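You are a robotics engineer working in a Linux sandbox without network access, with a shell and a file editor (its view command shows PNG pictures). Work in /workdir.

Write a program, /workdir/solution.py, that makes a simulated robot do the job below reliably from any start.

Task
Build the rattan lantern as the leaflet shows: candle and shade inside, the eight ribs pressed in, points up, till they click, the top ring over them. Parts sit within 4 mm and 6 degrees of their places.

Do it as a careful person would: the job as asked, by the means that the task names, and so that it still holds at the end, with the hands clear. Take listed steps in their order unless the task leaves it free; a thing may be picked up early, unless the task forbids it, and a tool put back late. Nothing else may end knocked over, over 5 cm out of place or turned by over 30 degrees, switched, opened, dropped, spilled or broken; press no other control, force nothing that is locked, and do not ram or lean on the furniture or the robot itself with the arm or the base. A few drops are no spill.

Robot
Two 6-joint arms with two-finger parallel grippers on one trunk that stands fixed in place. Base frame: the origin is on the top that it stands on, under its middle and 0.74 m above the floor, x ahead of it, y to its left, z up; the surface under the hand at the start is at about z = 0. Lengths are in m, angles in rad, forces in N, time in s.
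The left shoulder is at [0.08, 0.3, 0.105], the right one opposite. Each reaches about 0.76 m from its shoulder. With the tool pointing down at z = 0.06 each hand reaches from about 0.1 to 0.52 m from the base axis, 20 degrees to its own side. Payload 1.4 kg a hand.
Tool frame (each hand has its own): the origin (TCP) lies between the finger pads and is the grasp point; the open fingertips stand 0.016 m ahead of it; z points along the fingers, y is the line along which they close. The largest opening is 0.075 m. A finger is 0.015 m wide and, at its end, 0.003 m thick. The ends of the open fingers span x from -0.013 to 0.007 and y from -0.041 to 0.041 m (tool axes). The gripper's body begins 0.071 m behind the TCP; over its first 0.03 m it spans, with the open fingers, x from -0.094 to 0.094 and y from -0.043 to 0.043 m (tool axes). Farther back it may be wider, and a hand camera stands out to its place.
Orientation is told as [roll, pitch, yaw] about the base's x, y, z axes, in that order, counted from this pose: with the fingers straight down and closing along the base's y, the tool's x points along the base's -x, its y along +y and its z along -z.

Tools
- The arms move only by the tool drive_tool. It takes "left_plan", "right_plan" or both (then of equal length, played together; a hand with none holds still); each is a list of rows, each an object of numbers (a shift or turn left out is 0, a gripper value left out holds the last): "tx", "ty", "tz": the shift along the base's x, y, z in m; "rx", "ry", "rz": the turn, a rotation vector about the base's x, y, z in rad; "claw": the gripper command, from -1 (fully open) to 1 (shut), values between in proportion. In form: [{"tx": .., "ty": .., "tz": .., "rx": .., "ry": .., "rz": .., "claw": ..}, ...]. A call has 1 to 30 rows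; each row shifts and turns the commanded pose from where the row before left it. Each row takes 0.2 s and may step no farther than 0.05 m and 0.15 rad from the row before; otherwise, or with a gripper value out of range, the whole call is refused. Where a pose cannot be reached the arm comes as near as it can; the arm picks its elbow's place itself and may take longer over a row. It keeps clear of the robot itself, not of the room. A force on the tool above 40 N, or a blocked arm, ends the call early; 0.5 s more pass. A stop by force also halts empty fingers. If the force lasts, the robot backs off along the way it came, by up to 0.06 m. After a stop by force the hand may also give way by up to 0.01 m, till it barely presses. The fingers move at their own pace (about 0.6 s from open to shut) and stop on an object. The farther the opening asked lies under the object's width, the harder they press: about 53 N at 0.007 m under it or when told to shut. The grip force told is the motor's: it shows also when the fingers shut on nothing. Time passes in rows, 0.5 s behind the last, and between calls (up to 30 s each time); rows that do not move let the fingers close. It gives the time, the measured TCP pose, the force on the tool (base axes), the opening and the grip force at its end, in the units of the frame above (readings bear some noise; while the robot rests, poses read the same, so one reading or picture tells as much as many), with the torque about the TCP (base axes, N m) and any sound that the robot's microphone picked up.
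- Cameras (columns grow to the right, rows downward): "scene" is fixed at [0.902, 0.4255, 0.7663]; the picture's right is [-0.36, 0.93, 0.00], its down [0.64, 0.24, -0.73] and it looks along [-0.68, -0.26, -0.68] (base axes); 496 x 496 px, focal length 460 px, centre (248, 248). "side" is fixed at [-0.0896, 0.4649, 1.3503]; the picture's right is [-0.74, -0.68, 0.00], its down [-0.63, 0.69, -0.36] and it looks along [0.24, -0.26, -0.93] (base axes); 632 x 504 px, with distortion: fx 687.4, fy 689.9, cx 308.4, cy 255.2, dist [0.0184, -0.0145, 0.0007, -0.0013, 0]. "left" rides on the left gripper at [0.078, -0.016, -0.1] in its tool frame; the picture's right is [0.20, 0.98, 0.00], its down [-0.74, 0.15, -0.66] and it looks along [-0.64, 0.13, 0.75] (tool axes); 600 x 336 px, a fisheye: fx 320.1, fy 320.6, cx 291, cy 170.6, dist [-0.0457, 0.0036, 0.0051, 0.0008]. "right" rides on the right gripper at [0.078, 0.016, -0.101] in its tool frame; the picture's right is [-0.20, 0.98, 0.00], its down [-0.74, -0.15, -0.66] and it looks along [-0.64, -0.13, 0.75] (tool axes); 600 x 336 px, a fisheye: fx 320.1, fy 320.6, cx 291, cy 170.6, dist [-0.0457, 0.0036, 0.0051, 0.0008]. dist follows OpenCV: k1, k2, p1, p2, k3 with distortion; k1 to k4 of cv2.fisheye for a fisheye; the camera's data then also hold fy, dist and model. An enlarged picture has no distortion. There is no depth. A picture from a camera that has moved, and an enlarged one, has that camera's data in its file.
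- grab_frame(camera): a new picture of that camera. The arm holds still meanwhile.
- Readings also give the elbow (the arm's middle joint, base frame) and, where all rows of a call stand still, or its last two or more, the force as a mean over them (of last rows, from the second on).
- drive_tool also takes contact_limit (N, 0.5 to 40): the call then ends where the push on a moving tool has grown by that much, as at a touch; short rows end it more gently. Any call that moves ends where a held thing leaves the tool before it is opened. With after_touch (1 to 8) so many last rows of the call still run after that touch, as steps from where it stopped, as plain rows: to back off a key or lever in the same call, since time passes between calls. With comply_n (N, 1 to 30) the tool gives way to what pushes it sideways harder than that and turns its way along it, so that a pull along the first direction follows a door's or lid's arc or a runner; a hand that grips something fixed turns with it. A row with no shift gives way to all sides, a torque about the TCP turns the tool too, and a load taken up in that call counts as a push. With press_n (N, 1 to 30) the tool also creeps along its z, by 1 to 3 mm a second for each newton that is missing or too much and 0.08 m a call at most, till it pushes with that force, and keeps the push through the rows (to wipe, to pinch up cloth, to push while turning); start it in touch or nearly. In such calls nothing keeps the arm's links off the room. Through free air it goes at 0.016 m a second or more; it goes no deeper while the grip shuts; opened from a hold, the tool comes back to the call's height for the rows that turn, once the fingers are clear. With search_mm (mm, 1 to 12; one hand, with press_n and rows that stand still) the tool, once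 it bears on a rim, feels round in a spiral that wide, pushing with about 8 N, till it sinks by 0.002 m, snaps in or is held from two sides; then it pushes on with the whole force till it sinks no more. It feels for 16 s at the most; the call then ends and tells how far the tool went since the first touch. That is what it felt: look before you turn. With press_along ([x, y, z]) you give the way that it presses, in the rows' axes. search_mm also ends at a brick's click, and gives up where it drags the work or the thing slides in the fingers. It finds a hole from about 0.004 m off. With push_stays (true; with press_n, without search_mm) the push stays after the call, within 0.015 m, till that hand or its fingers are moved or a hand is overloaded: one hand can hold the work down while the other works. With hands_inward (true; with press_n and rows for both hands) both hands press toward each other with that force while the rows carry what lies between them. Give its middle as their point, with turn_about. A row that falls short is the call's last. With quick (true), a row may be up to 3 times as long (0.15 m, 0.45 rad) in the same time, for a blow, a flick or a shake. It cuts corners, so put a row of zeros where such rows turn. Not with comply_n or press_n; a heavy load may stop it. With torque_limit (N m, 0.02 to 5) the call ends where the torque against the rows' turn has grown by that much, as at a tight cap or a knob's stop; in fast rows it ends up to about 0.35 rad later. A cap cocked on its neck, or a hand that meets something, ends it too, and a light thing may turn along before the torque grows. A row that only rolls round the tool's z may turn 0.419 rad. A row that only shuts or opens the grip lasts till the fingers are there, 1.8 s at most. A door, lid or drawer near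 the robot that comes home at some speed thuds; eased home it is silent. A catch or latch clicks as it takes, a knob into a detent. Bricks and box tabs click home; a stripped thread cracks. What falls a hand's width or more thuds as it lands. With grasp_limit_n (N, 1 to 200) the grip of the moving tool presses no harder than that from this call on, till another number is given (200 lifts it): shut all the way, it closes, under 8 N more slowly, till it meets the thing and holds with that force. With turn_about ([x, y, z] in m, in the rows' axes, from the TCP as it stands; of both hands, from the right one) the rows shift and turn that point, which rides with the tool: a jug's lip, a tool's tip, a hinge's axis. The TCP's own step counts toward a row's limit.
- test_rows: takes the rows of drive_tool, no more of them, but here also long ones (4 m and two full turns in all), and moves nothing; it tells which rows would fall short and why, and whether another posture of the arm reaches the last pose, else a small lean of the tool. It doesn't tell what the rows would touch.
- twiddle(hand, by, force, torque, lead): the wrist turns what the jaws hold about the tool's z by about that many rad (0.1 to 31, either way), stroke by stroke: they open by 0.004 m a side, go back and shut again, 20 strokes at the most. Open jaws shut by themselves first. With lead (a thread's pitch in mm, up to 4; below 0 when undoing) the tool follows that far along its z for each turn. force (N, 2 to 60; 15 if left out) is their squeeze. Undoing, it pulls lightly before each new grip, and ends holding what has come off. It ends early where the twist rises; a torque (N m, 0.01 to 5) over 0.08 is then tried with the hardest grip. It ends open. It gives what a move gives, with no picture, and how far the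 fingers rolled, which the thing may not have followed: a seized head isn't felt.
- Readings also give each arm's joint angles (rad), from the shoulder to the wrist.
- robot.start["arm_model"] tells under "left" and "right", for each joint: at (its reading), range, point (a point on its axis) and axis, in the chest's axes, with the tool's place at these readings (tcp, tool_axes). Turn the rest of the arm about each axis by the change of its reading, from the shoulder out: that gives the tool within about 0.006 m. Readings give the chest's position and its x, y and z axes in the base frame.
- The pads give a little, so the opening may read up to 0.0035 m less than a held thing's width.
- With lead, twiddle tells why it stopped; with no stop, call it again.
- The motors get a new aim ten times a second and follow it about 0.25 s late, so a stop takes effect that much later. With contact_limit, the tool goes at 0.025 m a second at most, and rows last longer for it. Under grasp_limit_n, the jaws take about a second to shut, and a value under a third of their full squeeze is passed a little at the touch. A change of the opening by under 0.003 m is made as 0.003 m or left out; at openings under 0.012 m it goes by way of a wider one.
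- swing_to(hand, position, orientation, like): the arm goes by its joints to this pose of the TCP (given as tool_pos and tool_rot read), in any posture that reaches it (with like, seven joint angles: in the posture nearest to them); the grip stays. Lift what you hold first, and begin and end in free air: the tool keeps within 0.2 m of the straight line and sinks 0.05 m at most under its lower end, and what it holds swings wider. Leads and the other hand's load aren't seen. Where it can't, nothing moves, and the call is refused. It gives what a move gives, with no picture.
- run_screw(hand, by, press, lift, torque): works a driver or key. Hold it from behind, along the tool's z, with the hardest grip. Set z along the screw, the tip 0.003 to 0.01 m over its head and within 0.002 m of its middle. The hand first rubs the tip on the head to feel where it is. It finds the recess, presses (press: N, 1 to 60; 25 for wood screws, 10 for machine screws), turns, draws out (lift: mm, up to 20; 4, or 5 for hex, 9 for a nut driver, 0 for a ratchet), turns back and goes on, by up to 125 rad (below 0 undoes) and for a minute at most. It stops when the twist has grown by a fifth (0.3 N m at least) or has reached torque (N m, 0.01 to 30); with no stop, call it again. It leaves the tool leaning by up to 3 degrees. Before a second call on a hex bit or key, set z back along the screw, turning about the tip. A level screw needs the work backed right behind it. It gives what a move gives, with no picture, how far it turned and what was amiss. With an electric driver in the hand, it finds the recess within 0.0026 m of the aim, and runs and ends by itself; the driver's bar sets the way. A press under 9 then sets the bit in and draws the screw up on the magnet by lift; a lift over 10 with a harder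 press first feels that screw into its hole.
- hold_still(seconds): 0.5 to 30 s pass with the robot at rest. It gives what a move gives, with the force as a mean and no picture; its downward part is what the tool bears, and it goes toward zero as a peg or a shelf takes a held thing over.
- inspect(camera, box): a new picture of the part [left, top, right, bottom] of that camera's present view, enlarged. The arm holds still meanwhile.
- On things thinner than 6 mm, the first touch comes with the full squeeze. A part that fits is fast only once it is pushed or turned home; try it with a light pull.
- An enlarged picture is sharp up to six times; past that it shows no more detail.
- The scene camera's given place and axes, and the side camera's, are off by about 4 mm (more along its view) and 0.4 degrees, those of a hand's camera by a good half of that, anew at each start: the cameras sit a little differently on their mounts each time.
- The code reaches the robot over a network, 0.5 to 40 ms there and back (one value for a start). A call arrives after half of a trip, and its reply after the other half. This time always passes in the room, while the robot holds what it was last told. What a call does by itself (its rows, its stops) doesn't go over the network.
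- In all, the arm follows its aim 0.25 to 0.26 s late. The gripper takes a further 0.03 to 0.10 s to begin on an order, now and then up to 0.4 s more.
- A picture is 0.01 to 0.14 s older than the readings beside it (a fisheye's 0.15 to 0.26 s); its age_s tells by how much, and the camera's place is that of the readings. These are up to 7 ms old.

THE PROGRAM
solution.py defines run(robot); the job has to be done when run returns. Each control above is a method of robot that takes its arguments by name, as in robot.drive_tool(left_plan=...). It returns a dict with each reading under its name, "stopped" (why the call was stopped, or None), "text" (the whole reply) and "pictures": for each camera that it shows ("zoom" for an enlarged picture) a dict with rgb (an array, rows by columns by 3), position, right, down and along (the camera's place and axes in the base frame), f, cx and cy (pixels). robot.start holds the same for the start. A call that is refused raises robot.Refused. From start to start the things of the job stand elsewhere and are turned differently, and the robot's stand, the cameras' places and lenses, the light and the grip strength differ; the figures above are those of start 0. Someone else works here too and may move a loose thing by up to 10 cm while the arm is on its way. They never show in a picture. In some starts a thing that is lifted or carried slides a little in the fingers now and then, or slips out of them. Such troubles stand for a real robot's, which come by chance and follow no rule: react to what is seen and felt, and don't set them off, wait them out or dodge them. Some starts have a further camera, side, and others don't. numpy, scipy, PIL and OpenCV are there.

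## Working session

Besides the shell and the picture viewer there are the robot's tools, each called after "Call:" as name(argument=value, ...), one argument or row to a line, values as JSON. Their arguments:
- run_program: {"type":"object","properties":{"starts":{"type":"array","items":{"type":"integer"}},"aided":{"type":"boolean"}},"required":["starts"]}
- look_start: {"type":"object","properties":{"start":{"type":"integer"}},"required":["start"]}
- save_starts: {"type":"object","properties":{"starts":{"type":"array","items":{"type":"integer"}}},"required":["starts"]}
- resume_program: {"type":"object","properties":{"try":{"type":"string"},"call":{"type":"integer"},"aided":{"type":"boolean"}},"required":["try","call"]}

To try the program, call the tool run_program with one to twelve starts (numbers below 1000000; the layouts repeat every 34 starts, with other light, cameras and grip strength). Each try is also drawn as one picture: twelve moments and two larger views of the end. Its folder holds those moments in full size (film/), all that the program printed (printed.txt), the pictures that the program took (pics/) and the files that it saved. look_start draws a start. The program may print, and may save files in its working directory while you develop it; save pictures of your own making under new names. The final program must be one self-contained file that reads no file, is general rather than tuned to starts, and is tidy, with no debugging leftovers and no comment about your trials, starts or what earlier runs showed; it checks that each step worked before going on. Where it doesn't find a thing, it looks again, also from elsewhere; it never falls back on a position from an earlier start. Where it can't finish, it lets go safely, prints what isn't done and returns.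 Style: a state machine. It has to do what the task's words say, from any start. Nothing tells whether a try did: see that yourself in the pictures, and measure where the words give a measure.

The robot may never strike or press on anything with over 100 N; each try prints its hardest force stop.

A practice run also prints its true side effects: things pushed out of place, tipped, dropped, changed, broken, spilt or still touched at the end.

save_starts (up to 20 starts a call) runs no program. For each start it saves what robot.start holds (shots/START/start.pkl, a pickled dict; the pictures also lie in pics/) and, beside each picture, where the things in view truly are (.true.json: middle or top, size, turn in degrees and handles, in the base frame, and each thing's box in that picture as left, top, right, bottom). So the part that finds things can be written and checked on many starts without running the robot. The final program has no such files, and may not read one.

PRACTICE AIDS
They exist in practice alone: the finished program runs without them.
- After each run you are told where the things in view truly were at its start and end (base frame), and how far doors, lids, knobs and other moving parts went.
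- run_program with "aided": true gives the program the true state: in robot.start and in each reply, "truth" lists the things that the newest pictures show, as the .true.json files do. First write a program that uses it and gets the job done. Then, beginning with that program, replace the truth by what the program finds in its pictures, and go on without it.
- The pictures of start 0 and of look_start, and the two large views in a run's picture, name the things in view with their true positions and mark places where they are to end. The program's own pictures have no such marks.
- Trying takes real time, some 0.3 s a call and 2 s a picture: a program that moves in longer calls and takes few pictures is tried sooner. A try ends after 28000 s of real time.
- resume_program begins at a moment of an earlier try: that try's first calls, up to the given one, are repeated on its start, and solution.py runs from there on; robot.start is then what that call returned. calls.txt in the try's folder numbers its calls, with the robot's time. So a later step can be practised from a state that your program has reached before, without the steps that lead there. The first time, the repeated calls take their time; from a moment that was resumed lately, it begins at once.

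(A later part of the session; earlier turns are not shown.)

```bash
    def add(kind,c,z0,axis=UP): W.loose.append(Part(kind,Pose(np.array(c)-z0*axis,swing(UP,axis))))
    c=np.array(T['candle']['centre']); add(CANDLE,c+[0,0,.001],.0375,UP if c[2]>.03 else heading(rad(float(os.environ.get('HEAD',180)))))
    add(SHADE,T['shade']['centre'],.0525); add(RING,T['ring']['centre'],.008)
    for r in T['ribs']: add(RIB,r['centre'],.0745)
    W.note_racks(); return J
def put(arm,hand): arm.q=arm.angles_for(hand)
if __name__=='__main__':
  for n in map(int,sys.argv[1:]):
    J=fake(n); W=J.world; print('==',n); k=0
    while W.open_seats and k<16 and len(W.built)<int(os.environ.get('N',11)):
        t=time.time(); k+=1
        try: J.choose()
        except Trouble as e: print(e); break
        P=J.plan; kind=P.part.kind
        a=P.arm; part=P.part; h=part.pose@P.grip; g=P.goal@P.grip; t1=time.time()
        put(a.other,a.other.rests()[0]); a.other.width=0; a.width=METHODS[kind].width
        put(a,lifted(part.pose,h,P.lift)); a.load=kind.balls(P.grip.inverse); W.loose.remove(part)
        way=a.route(g.shifted(P.stops[0]),W.obstacles()+[TABLE]); a.load=NO_LOAD
        print(f'{kind.name:6s}{a.side[0]} c{P.cost:.1f} from',np.round((part.pose.p-W.base.p)[:2],2),f'hole {np.degrees(bearing(P.goal.p-W.base.p)):4.0f} lean {180-np.degrees(P.grip.tilt):.0f} lift {P.lift} q5,6',np.degrees(a.linkage.inverse(h)[0][4:]).round()-[90,0],np.degrees(a.linkage.inverse(g)[0][4:]).round()-[90,0],
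          f'gap {1e3*a.clearance(h,W.obstacles(part),METHODS[kind].opening):.0f} {1e3*a.clearance(g,W.obstacles(part),a.width+.012):.0f} vias',None if way is None else len(way),f't {t1-t:.1f} {time.time()-t1:.1f}','' if P.seat else f'ASIDE {P.goal.p} {P.goal.z}')
        if P.seat: W.open_seats.remove(P.seat); W.built.append(P.seat)
        else: part.pose=P.goal; W.loose.append(part)
E
python3 dev/mock.py 0 12; N=1 python3 dev/mock.py 1 8 9 15 18 29 ; HEAD=0 N=1 python3 dev/mock.py 1 8;  HEAD=90 N=1 python3 dev/mock.py 1 8; python3 -c "
import json,glob
for n in (1,8):
  for t in json.load(open(glob.glob(f'/workdir/shots/{n}/pics/*scene.true.json')[0]))['things']:
    if 'candle' in t['name']: print(t)"
```

```text
== 0
candlel c1.0 from [-0.07  0.23] hole    0 lean 30 lift 0.12 q5,6 [13. 24.] [ 0. -0.] gap 20 11 vias 0 t 0.1 0.0 
shade l c0.5 from [-0.09  0.36] hole -120 lean 30 lift 0.12 q5,6 [2. 3.] [5. 8.] gap 63 24 vias 1 t 0.1 0.6 
rib   r c1.1 from [ 0.05 -0.3 ] hole   45 lean 59 lift 0.12 q5,6 [8. 5.] [9. 6.] gap 19 13 vias 1 t 0.8 0.1 
rib   r c1.2 from [ 0.05 -0.24] hole   90 lean 59 lift 0.12 q5,6 [4. 3.] [-29. -19.] gap 18 14 vias 2 t 0.6 0.6 
rib   l c1.0 from [-0.04 -0.19] hole    0 lean 52 lift 0.12 q5,6 [-4. -3.] [27. 24.] gap 32 13 vias 0 t 0.6 0.0 
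rib   r c1.8 from [ 0.05 -0.36] hole  135 lean 59 lift 0.12 q5,6 [-4. -2.] [-36. -26.] gap 19 9 vias 2 t 0.7 0.7 
rib   l c1.0 from [-0.04 -0.24] hole  -45 lean 52 lift 0.12 q5,6 [0. 0.] [-9. -7.] gap 32 12 vias 0 t 0.5 0.0 
rib   l c1.9 from [ 0.05 -0.19] hole  180 lean 45 lift 0.12 q5,6 [-2. -2.] [34. 43.] gap 47 9 vias 0 t 0.5 0.0 
rib   l c1.5 from [-0.04 -0.3 ] hole  -90 lean 52 lift 0.12 q5,6 [3. 3.] [-34. -31.] gap 32 10 vias 0 t 0.4 0.0 
rib   r c1.9 from [-0.04 -0.36] hole -135 lean 45 lift 0.12 q5,6 [24. 26.] [10. 10.] gap 61 8 vias 0 t 0.4 0.0 
ring  l c0.9 from [0.08 0.19] hole    0 lean 30 lift 0.12 q5,6 [1. 2.] [-3. -5.] gap 42 11 vias 1 t 0.1 0.2 
== 12
candlel c0.8 from [-0.16  0.14] hole    0 lean 45 lift 0.12 q5,6 [-3. -3.] [ 0. -0.] gap 36 13 vias 0 t 0.1 0.0 
shade r c0.7 from [-0.11  0.34] hole  -75 lean 40 lift 0.08 q5,6 [-5. -6.] [6. 7.] gap 71 25 vias 1 t 0.1 0.2 
rib   r c1.0 from [ 0.05 -0.19] hole   45 lean 52 lift 0.12 q5,6 [3. 2.] [-9. -7.] gap 27 12 vias 1 t 0.6 0.1 
rib   r c1.1 from [ 0.05 -0.25] hole    0 lean 52 lift 0.12 q5,6 [-8. -7.] [27. 24.] gap 27 13 vias 0 t 0.5 0.0 
rib   r c1.5 from [ 0.05 -0.3 ] hole   90 lean 38 lift 0.12 q5,6 [-5. -6.] [-33. -56.] gap 19 12 vias 2 t 0.5 0.6 
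rib   r c1.8 from [ 0.05 -0.36] hole  -45 lean 38 lift 0.12 q5,6 [-10. -13.] [36. 68.] gap 19 12 vias 0 t 0.5 0.0 
rib   l c2.4 from [-0.04 -0.19] hole  135 lean 80 lift 0.12 q5,6 [1. 0.] [18.  3.] gap 41 13 vias 1 t 0.4 0.7 
rib   r c2.6 from [-0.04 -0.36] hole  -90 lean 66 lift 0.12 q5,6 [-35. -18.] [-1. -0.] gap 20 6 vias 1 t 0.4 0.1 
rib   r c2.0 from [-0.04 -0.25] hole  180 lean 45 lift 0.12 q5,6 [18. 19.] [34. 43.] gap 28 9 vias 1 t 0.4 0.2 
rib   r c1.9 from [-0.04 -0.3 ] hole -135 lean 38 lift 0.12 q5,6 [5. 7.] [-11. -15.] gap 60 8 vias 0 t 0.3 0.0 
ring  r c1.1 from [0.04 0.27] hole  120 lean 30 lift 0.12 q5,6 [ -8. -15.] [ 6. 11.] gap 91 11 vias 1 t 0.1 0.3 
== 1
candlel c4.4 from [-0.14  0.03] hole  108 lean 90 lift 0.08 q5,6 [ 0. 43.] [-3. 41.] gap 35 25 vias 0 t 1.0 0.0 ASIDE [0.28 0.29 0.03] [-0.75 -0.66  0.  ]
candlel c1.8 from [-0.04  0.14] hole    0 lean 60 lift 0.12 q5,6 [ 30. -88.] [ 0. -0.] gap 14 15 vias 3 t 0.1 0.1 
== 8
candlel c1.6 from [-0.15  0.29] hole    0 lean 60 lift 0.08 q5,6 [-28.  69.] [ 0. -0.] gap 20 15 vias 4 t 0.1 0.1 
== 9
candler c0.8 from [-0.12  0.09] hole    0 lean 45 lift 0.12 q5,6 [1. 1.] [ 0. -0.] gap 25 13 vias 0 t 0.1 0.0 
== 15
candlel c2.4 from [-0.16  0.1 ] hole    0 lean 0 lift 0.05 q5,6 [ 0. 29.] [ 0. -0.] gap 10 12 vias 0 t 0.1 0.0 
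== 18
candler c1.2 from [-0.16  0.08] hole    0 lean 45 lift 0.12 q5,6 [-31. -38.] [0. 0.] gap 19 13 vias 0 t 0.1 0.0 
== 29
candler c1.0 from [-0.16  0.18] hole    0 lean 45 lift 0.12 q5,6 [-21. -23.] [-6. -6.] gap 17 13 vias 0 t 0.1 0.0 
== 1
candlel c3.6 from [-0.22  0.03] hole  111 lean 75 lift 0.05 q5,6 [-9. 35.] [ 18. -37.] gap 22 30 vias 2 t 0.9 0.1 ASIDE [0.23 0.4  0.03] [ 0.76 -0.65  0.  ]
candlel c2.0 from [-0.09  0.25] hole    0 lean 60 lift 0.05 q5,6 [ 25. -28.] [ 0. -0.] gap 16 15 vias 1 t 0.1 0.1 
== 8
candlel c23.9 from [-0.22  0.29] hole   75 lean 90 lift 0.08 q5,6 [  0. -51.] [-8. 22.] gap 36 3 vias 3 t 0.4 0.2 ASIDE [0.4  0.45 0.03] [0.59 0.81 0.  ]
no arm can take the candle as it lies
== 1
no arm can take the candle as it lies
== 8
candlel c23.8 from [-0.19  0.25] hole   75 lean 90 lift 0.08 q5,6 [ 0. 22.] [-8. 22.] gap 25 3 vias 1 t 0.4 0.5 ASIDE [0.4  0.45 0.03] [0.59 0.81 0.  ]
no arm can take the candle as it lies
{'name': 'battery candle', 'centre': [0.138, 0.184, 0.022], 'size': [0.046, 0.046, 0.075], 'yaw': -89.0, 'tilt': 90, 'foot_top_z': [-0.008, 0.053], 'box': [257, 244, 281, 276]}
{'name': 'battery candle', 'centre': [0.133, 0.441, 0.022], 'size': [0.046, 0.046, 0.075], 'yaw': 89.0, 'tilt': 90, 'foot_top_z': [-0.004, 0.049], 'box': [373, 260, 396, 292]}
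```

```bash
cd /workdir && ls && wc -l src/*.py dev/*.py && cat build.sh dev/opt.py dev/hook.py
```

```text
build.sh
dev
pics
runs
shots
solution.py
src
start0
state
v
   133 src/a_geom.py
    73 src/b1_space.py
   311 src/b_view.py
   118 src/b_wkit.py
   102 src/b_xfind.py
   173 src/c_arm.py
   326 src/d_rig.py
   286 src/e_plan.py
   210 src/f_sight.py
   278 src/g_job.py
    21 dev/cam.py
    33 dev/e1.py
    47 dev/e10.py
    68 dev/e2.py
    30 dev/e3.py
    24 dev/e4.py
    28 dev/e5.py
    23 dev/e6.py
    29 dev/e7.py
    32 dev/e8.py
    17 dev/e9.py
    69 dev/fit0.py
    26 dev/fit1.py
    32 dev/fit2.py
    29 dev/fit3.py
    31 dev/fit4.py
    91 dev/hook.py
    40 dev/kin.py
    61 dev/lib.py
    27 dev/mock.py
     1 dev/opt.py
    19 dev/ov.py
    14 dev/ov2.py
    11 dev/show.py
    13 dev/t1.py
    18 dev/t2.py
    16 dev/t3.py
    23 dev/t4.py
    31 dev/t5.py
    13 dev/t6.py
    12 dev/t7.py
    38 dev/tune2.py
    21 dev/tune3.py
    61 dev/x_common.py
  3059 total
#!/bin/bash
# usage: build.sh [extra files appended]
cd /workdir; cat src/*.py "$@" > solution.py
_OPT.update(VIEWS=True,STOP=lambda j,n: n=='choose' and len(j.world.built)>=4)

# ================= dev hooks
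import pickle,sys,types,time,os,traceback
_T0=time.time(); _LOG=open('log.txt','w'); _N=[0]; _TAG=['']; _OPT=dict(STOP=None,NOSIDE=False,RESUME=None,VIEWS=False)
exec(open('/workdir/dev/opt.py').read())
def L(*a): print(f'[{time.time()-_T0:4.0f} c{_N[0]}]',*a,file=_LOG,flush=True)
def mm(x): return np.round(np.asarray(x)*1e3,1).tolist()
class Counting:
    def __init__(s,robot): s.r=robot; s.start=robot.start; s.Refused=robot.Refused
    def __getattr__(s,k):
        f=getattr(s.r,k)
        def g(**kw):
            _N[0]+=1; r=f(**kw)
            if k=='drive_tool':
                sd='left' if 'left_plan' in kw else 'right'; s.last=r
                if r.get('heard') or r['stopped'] or 'out of reach' in r['text']: L('   !!',sd,r.get('heard'),r['stopped'],r[sd+'_force'],r['text'][:300] if r['stopped'] or 'out of reach' in r['text'] else '')
            return r
        return g
def _mod():
    m=sys.modules.setdefault('<run_path>',types.ModuleType('<run_path>')); m.__dict__.update({k:v for k,v in globals().items() if isinstance(v,(type,types.FunctionType))})
class _P(pickle.Pickler):
    def persistent_id(s,o): return o.name if isinstance(o,Kind) else None
class _U(pickle.Unpickler):
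    def persistent_load(s,n): return globals()[n.upper()]
def _keep(job,name):
    _mod(); r=job.rig.robot; job.rig.robot=None
    _P(open(f'st_{_N[0]}_{name}.pkl','wb')).dump((job,_N[0],name)); job.rig.robot=r
_K=[0]
def _draw(fit,k):
    v=fit.views[k]; im=v.rgb.copy()
    for t in fit.traces():
        if t.index==k:
            for u in t.uv: cv2.circle(im,tuple(int(a) for a in np.round(u*8)),10,(0,255,255),-1,cv2.LINE_AA,3)
    cv2.putText(im,f'{v.name} {fit.seen[k]:.0f}/{fit.expected[k]}',(3,im.shape[0]-8),0,.7,(255,255,0),2)
    return im
_fi=Fit.__init__
def _fit(s,views,shape,pose,doubt,*a,**k):
    _fi(s,views,shape,pose,doubt,*a,**k); _K[0]+=1; nm=shape.__name__.replace('_shape','')
    if not doubt.any(): d=carried=views[0].pose.gap(s.poses()[1]); txt=f'eye {mm(norm(d[:3]))} {mm(norm(d[3:]))}'
    else: txt=f'at {mm(s.pose.p)} d {mm(s.pose.p-pose.p)} tilt {np.round(np.degrees(s.pose.z[:2]),1).tolist()} sd {mm(np.sqrt(s.doubt.diagonal()[:4]))}'
    L(f'   f{_K[0]} {nm} {s.support:.2f}',' '.join(f'{v.name[:2]}{int(a)}/{int(b)}' for v,a,b in zip(views,s.seen,s.expected) if b or len(views)<5),txt)
    if len(views)<=5:
        for k in range(len(views)): cv2.imwrite(f'f{_K[0]:03d}_{nm}_{k}.jpg',_draw(s,k)[...,::-1],[1,80])
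Fit.__init__=_fit
def _wrap(cls,name,before=None,after=None):
    f=getattr(cls,name)
    def g(s,*a,**k):
        if before: before(s,*a,**k)
        r=f(s,*a,**k)
        if after: after(s,r,*a,**k)
        return r
    g.__name__=name; setattr(cls,name,g)
class _Stop(BaseException): pass
def _state(name):
    def b(s):
        L('STATE',name,s.plan.part.kind.name+' '+s.plan.arm.side+f' w{mm(s.plan.arm.width)}' if s.plan and name!='choose' else '')
        if name in('choose','survey','carry','align','insert'): _keep(s,name)
        if _OPT['STOP'] and _OPT['STOP'](s,name): raise _Stop()
    return b
for _n in 'begin calibrate survey choose approach grasp carry align insert press release check lay_down recover finish give_up'.split(): _wrap(Job,_n,_state(_n))
_wrap(Job,'choose',None,lambda s,r: s.plan and r==s.approach and L(f'  plan c{s.plan.cost:.1f} {s.plan.arm.side} part {mm(s.plan.part.pose.p)} lean {180-np.degrees(s.plan.grip.tilt):.0f} lift {s.plan.lift} goal {mm(s.plan.goal.p-s.world.base.p)} seat {s.plan.seat is not None} q',np.degrees(s.plan.arm.linkage.inverse(s.plan.goal@s.plan.grip)[0]).round().tolist()))
def _rel(job,v): return mm(v@about(UP,bearing(job.plan.goal.p-job.plan.arm.foot)))
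_wrap(Job,'miss',None,lambda s,r,stop,sure: L('  miss rtz',_rel(s,s.plan.part.pose.p-s.plan.goal.p-stop),'turn',round(np.degrees(r[1]),1)))
_JOB=[None]
def _mv(s,r,*goals,**k):
    j=_JOB[0]; ex=f' part rtz {_rel(j,(s.hand@j.held).p-j.plan.goal.p)}' if j.held is not None and k.get('touching') else ''
    L(f'   mv {s.side[0]} err',mm(s.hand.p-goals[-1].p),'lag',mm(s.lag),'F',r[s.side+'_force'],ex)
_wrap(Arm,'move',None,_mv)
_wrap(Arm,'travel',None,lambda s,r,goal,*a,**k: L(f'   tr {s.side[0]} {r} to',mm(goal.p),'err',mm(s.hand.p-goal.p)))
_wrap(Volume,'candidates',None,lambda s,r,*a,**k: L('   cand',s.kind.name,[(round(float(m),2),np.round(p.p*1e3).astype(int).tolist(),round(np.degrees(p.tilt))) for m,p in r[:11 if s.kind is RIB else 4]]))
def _sv(s,views):
    if _OPT['VIEWS']:
        import copy; _mod(); vs=[copy.copy(v) for v in views]
        for v in vs: v.log=None; v.slope_maps={}; v.__dict__.pop('clear',None)
        _P(open(f'views_{_N[0]}.pkl','wb')).dump((vs,s.world))
_wrap(Sight,'confirm',_sv)
_print=print
def print(*a,**k):
    _print(*a,**k)
    if 'file' not in k: L('PRINT',*a)
def run(robot):
    robot=Counting(robot)
    if _OPT['NOSIDE']: robot.start['pictures'].pop('side',None)
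    if _OPT['RESUME']:
        _mod(); job,_N[0],name=_U(open(_OPT['RESUME'],'rb')).load(); job.rig.robot=robot
    else: job,name=Job(robot),'begin'
    _JOB[0]=job
    try: job.run(getattr(job,name))
    except _Stop: print('stopped')
    except Exception: print(traceback.format_exc()[-900:])
    print(f'{time.time()-_T0:.0f} s, {_N[0]} calls')
```

```bash
cd /workdir && cat src/a_geom.py src/b1_space.py src/b_view.py
```

```text
from dataclasses import dataclass
from functools import cached_property

import cv2
import numpy as np
from scipy.sparse.csgraph import dijkstra

AHEAD, LEFT, UP = np.eye(3)
TOOL_DOWN = np.diag([-1.0, 1.0, -1.0])
CROSSING = -np.cross(np.eye(3)[:, None], np.eye(3)).reshape(3, 9)
rad = np.radians
norm = np.linalg.norm


# ---------------------------------------------------------------- geometry

def turn(v):
    """Rotation matrix of a rotation vector, or of each in an array."""
    v = np.asarray(v, float)
    if v.ndim == 1:
        return cv2.Rodrigues(v)[0]
    angle, K = norm(v, axis=-1)[..., None, None], skew(unit(v))
    return np.eye(3) + np.sin(angle) * K + (1 - np.cos(angle)) * K @ K


def about(axis, angle):
    return turn(np.asarray(angle, float)[..., None] * axis)


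def turn_of(R):
    """Rotation vector of a rotation matrix."""
    v = np.array([R[2, 1] - R[1, 2], R[0, 2] - R[2, 0], R[1, 0] - R[0, 1]]) / 2
    s, c = norm(v), (np.trace(R) - 1) / 2
    if c < -0.99:
        return cv2.Rodrigues(R)[0].ravel()
    return v if s < 1e-9 else v * np.arctan2(s, c) / s


def from_rpy(rpy):
    return about(UP, rpy[2]) @ about(LEFT, rpy[1]) @ about(AHEAD, rpy[0]) @ TOOL_DOWN


def squared_up(M):
    U, _, V = np.linalg.svd(np.asarray(M, float))
    return U @ V


def unit(v):
    return v / (norm(v, axis=-1, keepdims=True) + 1e-12)


def skew(v):
    return (v @ CROSSING).reshape(v.shape + (3,))


def heading(a):
    a = np.asarray(a, float)
    return np.stack([np.cos(a), np.sin(a), 0 * a], -1)


def bearing(v):
    return np.arctan2(v[..., 1], v[..., 0])


def wrap(a, period=2 * np.pi):
    return (a + period / 2) % period - period / 2


def swing(a, b):
    """The least rotation that takes direction a to direction b."""
    return about(unit(np.cross(a, b + 1e-9)), angle_between(a, b))


def angle_between(a, b):
    return np.arctan2(norm(np.cross(a, b), axis=-1), (a * b).sum(-1))


def grid(*ranges):
    """Every combination of these values, as flat arrays."""
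    return [a.ravel() for a in np.meshgrid(*ranges, indexing="ij")]


class Pose:
    """A place p with axes R (columns), or an array of such."""

    def __init__(self, p, R=np.eye(3)):
        self.p, self.R = np.array(p, float), R
        if self.p.shape[:-1] != R.shape[:-2]:
            shape = np.broadcast_shapes(self.p.shape[:-1], R.shape[:-2])
            self.p, self.R = np.broadcast_to(p, shape + (3,)), np.broadcast_to(R, shape + (3, 3))

    def __matmul__(self, other):
        return Pose(self.p + (self.R @ other.p[..., None])[..., 0], self.R @ other.R)

    def __getitem__(self, index):
        return Pose(self.p[index], self.R[index])

    @property
    def inverse(self):
        return Pose(-(self.p[..., None, :] @ self.R)[..., 0, :], self.R.swapaxes(-1, -2))

    @property
    def z(self):
        return self.R[..., 2]

    @property
    def tilt(self):
        return angle_between(self.z, UP)

    def at(self, local):
        local = np.asarray(local, float)
        return (self.p if local.ndim == 1 else self.p[..., None, :]) + local @ self.R.swapaxes(-1, -2)

    def local(self, points):
        return (np.asarray(points, float) - self.p) @ self.R

    def shifted(self, d):
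        return Pose(self.p + d, self.R)

    def nudged(self, x):
        return Pose(self.p + x[..., :3], turn(x[..., 3:]) @ self.R)

    def gap(self, other):
        """The shift and turn that take this pose to the other."""
        return np.concatenate([other.p - self.p, turn_of(other.R @ self.R.T)])


def tool_axes(azimuth, lean, roll=0.0, sideways=0.0):
    """Fingers down, rolled, then leaned so that they point forward along the azimuth."""
    return (about(UP, azimuth) @ about(-LEFT, lean) @ about(AHEAD, sideways) @ about(UP, roll)
            @ TOOL_DOWN)


# ---------------------------------------------------------------- solids
# Each tells how far points lie from it, and which points it hides from an eye.

class Drum:
    """A cylinder along its pose's z, or with a bore a tube."""

    def __init__(self, pose, radius, low, high, bore=None):
        self.pose, self.radius, self.low, self.high, self.bore = pose, radius, low, high, bore

    def distance(self, points):
        local = self.pose.local(points)
        r = np.hypot(local[..., 0], local[..., 1])
        out = r - self.radius if self.bore is None else np.maximum(r - self.radius, self.bore - r)
        beyond = np.maximum(self.low - local[..., 2], local[..., 2] - self.high)
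        return np.where((out > 0) & (beyond > 0), np.hypot(out, beyond), np.maximum(out, beyond))

    def hides(self, points, eye):
        start = self.pose.local(points)
        ray = self.pose.local(eye) - start
        ends = (np.array([self.low, self.high]) - start[..., 2:]) / (ray[..., 2:] + 1e-12)
        enter, leave = np.maximum(ends.min(-1), 0), np.minimum(ends.max(-1), 1)

        def radius_at(t):
            return norm(start[..., :2] + t[..., None] * ray[..., :2], axis=-1)

        nearest = -(start * ray)[..., :2].sum(-1) / ((ray[..., :2] ** 2).sum(-1) + 1e-12)
        crossing = (leave > enter) & (radius_at(np.clip(nearest, enter, leave)) < self.radius)
        return crossing & (np.maximum(radius_at(enter), radius_at(leave)) > (self.bore or 0))


class Block:
    def __init__(self, pose, low, high):
        self.pose, self.corners = pose, np.array([low, high], float)

    def distance(self, points):
        local = self.pose.local(points)
        out = np.maximum(self.corners[0] - local, local - self.corners[1])
        return norm(np.maximum(out, 0), axis=-1) + np.minimum(out.max(-1), 0)

    def hides(self, points, eye):
        start = self.pose.local(points)
        ray = self.pose.local(eye) - start + 1e-12
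        first, second = ((corner - start) / ray for corner in self.corners)
        enter, leave = np.minimum(first, second).max(-1), np.maximum(first, second).min(-1)
        return np.minimum(leave, 1) > np.maximum(enter, 0)


class Balls:
    def __init__(self, centres, radii):
        self.centres, self.radii = centres, radii

    def squares(self, points):
        return ((points ** 2).sum(-1, keepdims=True) - 2 * points @ self.centres.T
                + (self.centres ** 2).sum(1))

    def distance(self, points):
        return (np.sqrt(np.abs(self.squares(points))) - self.radii).min(-1)

    def hides(self, points, eye):
        """The last stretch to the eye is left out: that is the camera's own housing."""
        ray, length = unit(eye - points), norm(eye - points, axis=-1, keepdims=True)
        along = ray @ self.centres.T - (ray * points).sum(-1, keepdims=True)
        t = np.clip(along, 0, length - 0.04)
        return (self.squares(points) - 2 * t * along + t * t < (self.radii + 0.003) ** 2).any(-1)


def hidden_by(solids, points, eye):
    hidden = np.zeros((points - eye).shape[:-1], bool)
    for solid in solids:
        hidden |= solid.hides(points, eye)
    return hidden


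# ---------------------------------------------------------------- pictures

# Mixes of the logarithms of red, green and blue.
LIGHT, RED, WARM, BROWN, WHITE = range(5)
CHANNELS = np.array([[0.5, 0.5, 0], [2.5, -2.5, 0], [1.2, 0.3, -1.5], [2, -1, -1],
                     [-1.5, -0.4, 2.4]], np.float32)


def camera_pose(picture):
    axes = np.transpose([picture["right"], picture["down"], picture["along"]])
    return Pose(picture["position"], squared_up(axes))


def sample(image, uv):
    """The image's values at an array of places."""
    flat = np.asarray(uv, np.float32).reshape(-1, 2)
    count = len(flat)
    flat = np.resize(flat, (count // 1024 + 1, 1024, 2))
    values = cv2.remap(image, flat, None, cv2.INTER_LINEAR, borderMode=cv2.BORDER_REPLICATE)
    return values.reshape(-1, *image.shape[2:])[:count].reshape(uv.shape[:-1] + image.shape[2:])


class Lens:
    def __init__(self, picture):
        self.size = np.array(picture["rgb"].shape[1::-1])
        self.f = np.array([picture["f"], picture.get("fy", picture["f"])])
        self.centre = np.array([picture["cx"], picture["cy"]]) - 0.5
        self.dist, self.model = picture.get("dist"), picture.get("model")

    def project(self, local):
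        xy, z, k = local[..., :2], local[..., 2:], self.dist
        if self.model == "fisheye":
            r = norm(xy, axis=-1, keepdims=True) + 1e-12
            t = np.minimum(np.arctan2(r, z), 1.4)
            xy = xy / r * t * np.polyval([k[3], k[2], k[1], k[0], 1], t * t)
        else:
            xy = xy / np.maximum(z, 1e-3)
            if k is not None:
                r2 = np.minimum((xy ** 2).sum(-1, keepdims=True), 1.5)
                slant = np.array([k[3], k[2]])
                xy = (xy * (np.polyval([k[4], k[1], k[0], 1], r2) + 2 * (xy @ slant)[..., None])
                      + r2 * slant)
        return xy * self.f + self.centre

    def ray(self, uv):
        """The direction in which a pixel looks."""
        xy = np.zeros(uv.shape)
        for _ in range(3):
            xy += (uv - self.project(self.ideal_ray(xy))) / self.f
        return self.ideal_ray(xy)

    def ideal_ray(self, xy):
        r = norm(xy, axis=-1, keepdims=True)
        t = r if self.model == "fisheye" else np.arctan(r)
        return np.concatenate([unit(xy) * np.sin(t), np.cos(t)], -1)

    def inside(self, uv, margin=2):
        return ((uv >= margin) & (uv <= self.size - 1 - margin)).all(-1)


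class View:
    """A picture, the best guess of its camera's pose with its covariance, and the arms in it."""

    def __init__(self, name, picture, pose, doubt, angles, arms):
        self.name, self.pose, self.doubt, self.angles, self.arms = name, pose, doubt, angles, arms
        self.rgb, self.lens = picture["rgb"], Lens(picture)
        self.log = np.log(cv2.GaussianBlur(self.rgb.astype(np.float32), (0, 0), 0.6) + 8)
        self.slope_maps = {}

    @property
    def tint(self):
        return self.log @ np.array([[1, 0, 0], [-1, 1, 1], [0, -1, 0]], np.float32)

    @cached_property
    def clear(self):
        return self.free_of(self.arms, 5)

    def free_of(self, solids, step):
        """A picture that is 0 where one of the solids lies along the line of sight, else 1."""
        size = self.lens.size
        centres = [(np.arange(n) + 0.5) * side / n - 0.5 for side, n in zip(size, size // step)]
        ends = self.pose.at(3 * self.lens.ray(np.dstack(np.meshgrid(*centres))))
        return cv2.resize(np.float32(~hidden_by(solids, ends, self.pose.p)), tuple(size))

    def project(self, points, pose=None):
        return self.lens.project((pose or self.pose).local(points))

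    def slopes(self, channel, blur):
        """A channel's gradient, scaled so that a step of height h reads h."""
        blur = 2 ** (round(2 * np.log2(max(blur, 1.0))) / 2)
        if (channel, blur) not in self.slope_maps:
            if len(self.slope_maps) > 8:
                del self.slope_maps[next(iter(self.slope_maps))]
            smooth = cv2.GaussianBlur(self.log @ CHANNELS[channel], (0, 0), blur)
            gain = 2.5 * np.hypot(blur, 1.0)
            self.slope_maps[channel, blur] = np.dstack(np.gradient(smooth)[::-1]) * np.float32(gain)
        return self.slope_maps[channel, blur]


# ---------------------------------------------------------------- fitting outlines

class Edge:
    """Points of an outline, across which a channel rises (sign 1) or falls (-1) outward."""

    def __init__(self, points, along, outward, channel, sign, slack=0.0003):
        self.points, self.channel, self.sign, self.slack = points, channel, sign, slack
        self.along = np.broadcast_to(along, points.shape)
        self.outward = np.broadcast_to(outward, points.shape)

    def only(self, keep):
        return Edge(self.points[keep], self.along[keep], self.outward[keep],
                    self.channel, self.sign, self.slack)


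def circle(pose, radius, height, count, *look):
    out = heading(np.arange(count) * 2 * np.pi / count)
    return Edge(pose.at(radius * out + height * UP), np.cross(UP, out) @ pose.R.T, out @ pose.R.T, *look)


def arc(pose, radius, height, count, eye, near, *look):
    """The half of a circle that faces the eye (near), or the other half."""
    edge = circle(pose, radius, height, count, *look)
    facing = (edge.outward * unit(eye - edge.points)).sum(1)
    return edge.only(facing > 0.1 if near else facing < -0.1)


def collar(pose, radius, height, count, eye, near, way, *look):
    """An arc that is crossed along the cylinder, upward (way 1) or downward (-1)."""
    edge = arc(pose, radius, height, count, eye, near, *look)
    return Edge(edge.points, edge.along, way * pose.z, *look)


def end(pose, radius, height, count, eye, way, *look):
    """The outline of a cylinder's upper (way 1) or lower (-1) end."""
    turned_away = way * (pose.local(eye)[2] - height) < 0
    return collar(pose, radius, height, count, eye, turned_away, way, *look)


def flanks(pose, radii, heights, count, eye, *look):
    """The two straight sides of a cylinder or cone as the eye sees them."""
    local, radii = pose.local(eye), np.broadcast_to(radii, 2)
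    level = radii[0] + (radii[1] - radii[0]) * (local[2] - heights[0]) / (heights[1] - heights[0])
    spread = np.arccos(np.clip(level / norm(local[:2]), -0.95, 0.95))
    edges = []
    for out in heading(bearing(local) + np.array([-spread, spread])):
        low, high = pose.at(np.outer(radii, out) + np.outer(heights, UP))
        edges.append(Edge(np.linspace(low, high, count), unit(high - low), pose.R @ out, *look))
    return edges


def padded(edge, thickness, eye):
    """The outline of a round wire that is laid along the edge, on its outward side."""
    across = unit(np.cross(edge.along, eye - edge.points))
    across *= np.sign((across * edge.outward).sum(1, keepdims=True))
    return Edge(edge.points + thickness * across, edge.along, across, edge.channel, edge.sign, edge.slack)


def root_of(covariance):
    values, vectors = np.linalg.eigh(covariance)
    return vectors * np.sqrt(np.maximum(values, 0))


def spread_of(xy=0.0, z=0.0, tilt=0.0, spin=0.0):
    return np.diag([xy, xy, z, tilt, tilt, spin]) ** 2


def lever_of(points, centre):
    """How points move with a shift and a turn about the centre."""
    turning = np.cross(np.eye(3)[:, None], points - centre).transpose(1, 2, 0)
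    return np.concatenate([np.broadcast_to(np.eye(3), turning.shape), turning], 2)


class Trace:
    """An edge as it should appear in one view, linear in the unknowns of a fit."""

    def __init__(self, index, view, edge, eye, motion, mask):
        self.index, self.view, self.edge, self.mask = index, view, edge, mask
        self.uv = view.project(edge.points, eye)
        moved = view.project(edge.points + 1e-5 * np.eye(3)[:, None], eye)
        gain = ((moved - self.uv) / 1e-5).transpose(1, 2, 0)
        along = unit(np.einsum("nij,nj->ni", gain, edge.along))
        normal = along[:, ::-1] * [1, -1]
        side = np.einsum("ni,nij,nj->n", normal, gain, edge.outward)
        self.normal = normal * (edge.sign * np.sign(side))[:, None]
        self.scale = norm(np.einsum("ni,nij->nj", normal, gain), axis=1).mean()
        self.J = gain @ motion

    def contrast(self, uv, blur):
        slopes = sample(self.view.slopes(self.edge.channel, blur), uv)
        contrast = (slopes * self.normal).sum(-1) * self.view.lens.inside(uv)
        return contrast if self.mask is None else contrast * sample(self.mask, uv)

    def scores(self, steps, blur):
        shifts = (steps @ self.J.reshape(-1, steps.shape[1]).T).reshape(len(steps), -1, 2)
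        contrast = self.contrast(self.uv + shifts, blur * self.scale)
        return np.maximum(np.tanh(contrast / 0.2), -0.3).sum(1)

    def offsets(self, width):
        """Per point, how far off (in metres) the best edge lies, and its contrast."""
        pixels = max(width * self.scale, 2.5)
        s = np.linspace(-pixels, pixels, 21)
        profile = self.contrast(self.uv + s[:, None, None] * self.normal, pixels / 4)
        k = np.clip((profile * (1 - 0.4 * (s / pixels) ** 2)[:, None]).argmax(0), 1, 19)
        before, peak, after = (profile[k + d, np.arange(len(k))] for d in (-1, 0, 1))
        fine = (before - after) / np.minimum(2 * (before - 2 * peak + after), -1e-9)
        offset = (s[k] + np.clip(fine, -2, 2) * (s[1] - s[0])) / self.scale
        return offset, np.where(np.abs(fine) < 2, peak, 0)


class Fit:
    """Finds a shape's pose in some views, while the cameras may shift within their doubt.

    shape(pose, eye) lists the edges that an eye at that place sees. The arms and the solids
    may hide some of them; where the twins of the shape show, the pictures are ignored.
    """

    def __init__(self, views, shape, pose, doubt, solids=(), twins=(), grain=0.003):
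        self.views, self.shape, self.solids, self.guess = views, shape, list(solids), pose
        self.masks = [view.free_of(twins, 4) if twins else None for view in views]
        self.roots = [root_of(doubt)] + [root_of(view.doubt) for view in views]
        self.u = np.zeros(6 * len(self.roots))
        self.search(grain)
        for width in (0.7, 0.4, 0.25, 0.2):
            self.refine(width * grain)
        self.pose = self.poses()[0]

    def poses(self):
        guesses = [self.guess] + [view.pose for view in self.views]
        return [guess.nudged(root @ u)
                for guess, root, u in zip(guesses, self.roots, self.u.reshape(-1, 6))]

    def traces(self):
        pose, *eyes = self.poses()
        found = []
        for k, (view, eye, mask) in enumerate(zip(self.views, eyes, self.masks)):
            edges = self.shape(pose, eye.p)
            points = np.vstack([edge.points for edge in edges])
            uv = view.project(points, eye)
            visible = view.lens.inside(uv) & ~hidden_by(view.arms + self.solids, points, eye.p)
            if mask is not None:
                visible &= sample(mask, uv) > 0.5
            for edge, keep in zip(edges, np.split(visible, np.cumsum([len(e.points) for e in edges]))):
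                if keep.sum() < 3:
                    continue
                edge = edge.only(keep)
                motion = np.zeros((len(edge.points), 3, len(self.u)))
                motion[..., :6] = lever_of(edge.points, pose.p) @ self.roots[0]
                motion[..., 6 * k + 6:6 * k + 12] = -lever_of(edge.points, eye.p) @ self.roots[k + 1]
                found.append(Trace(k, view, edge, eye, motion, mask))
        return found

    def search(self, grain):
        """Draw many poses, keep those that the edges favour, and narrow down on them."""
        random = np.random.default_rng(0)
        cloud = random.standard_normal((3000, len(self.u))) * 1.2
        for blur, kept in ((1.0, 60), (0.7, 30), (0.5, 15), (0.35, 8), (0.25, 1)):
            traces = self.traces()
            if not traces:
                return
            count = sum(len(trace.uv) for trace in traces)
            steps = cloud - self.u
            merit = sum(trace.scores(steps, blur * grain) for trace in traces) / count
            best = cloud[np.argsort(0.002 * (cloud ** 2).sum(1) - merit)[:kept]]
            self.u = best[0]
            across = np.vstack([np.einsum("ni,nij->nj", t.normal, t.J) / t.scale for t in traces])
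            stiffness = across.T @ across / count / (0.35 * blur * grain) ** 2
            jitter = root_of(np.linalg.inv(stiffness + 4 * np.eye(len(self.u))))
            noise = random.standard_normal((900, len(self.u))) @ jitter.T
            cloud = np.vstack([best, best[np.arange(900) % kept] + noise])

    def refine(self, width):
        traces, size = self.traces(), len(self.u)
        self.H, self.b = np.zeros((size, size)), np.zeros(size)
        self.seen, self.expected = np.zeros(len(self.views)), np.zeros(len(self.views))
        if traces:
            rows, offsets, weights, widths, owner = [], [], [], [], []
            for t in traces:
                offset, contrast = t.offsets(width)
                slack = np.hypot(t.edge.slack, 0.5 / t.scale)
                rows.append(np.einsum("ni,nij->nj", t.normal, t.J) / t.scale)
                offsets.append(offset)
                clear = np.clip(contrast / 0.05 - 1, 0, 1)
                weights.append([clear, clear * min(1, 8 / len(offset)) / slack ** 2])
                widths.append(np.full(len(offset), max(width / 2, slack)))
                owner.append(np.full(len(offset), t.index))
            rows, offsets, widths, owner = map(np.concatenate, (rows, offsets, widths, owner))
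            clear, weights = np.concatenate(weights, axis=1)
            step = np.zeros(size)
            for _ in range(4):
                misfit = (offsets - rows @ step) / widths
                w = weights / (1 + misfit ** 2) ** 2
                self.H, pull = (rows.T * w) @ rows, (rows.T * w) @ offsets
                step = np.linalg.solve(self.H + np.eye(size), pull - self.u)
            self.b = pull + self.H @ self.u
            self.u = self.u + step
            self.seen = np.bincount(owner, clear * (np.abs(misfit) < 1.5), len(self.views))
            self.expected = np.bincount(owner, minlength=len(self.views))
        firmness = self.H + np.eye(size)
        self.doubt = self.roots[0] @ np.linalg.inv(firmness)[:6, :6] @ self.roots[0].T
        self.eye_doubts = [root @ np.linalg.inv(firmness[k:k + 6, k:k + 6]) @ root.T
                           for k, root in zip(range(6, size, 6), self.roots[1:])]
        self.support = self.seen.sum() / max(self.expected.sum(), 30)
        self.best_support = max(self.seen / np.maximum(self.expected, 30), default=0)

    def sighting(self):
        """What the only view alone says of its camera: a pose and its information."""
        H, back = self.H[6:, 6:], np.linalg.inv(self.roots[1])
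        u = np.linalg.solve(H + 1e-3 * np.eye(6), self.b[6:])
        return self.views[0].pose.nudged(self.roots[1] @ u), back.T @ H @ back
```

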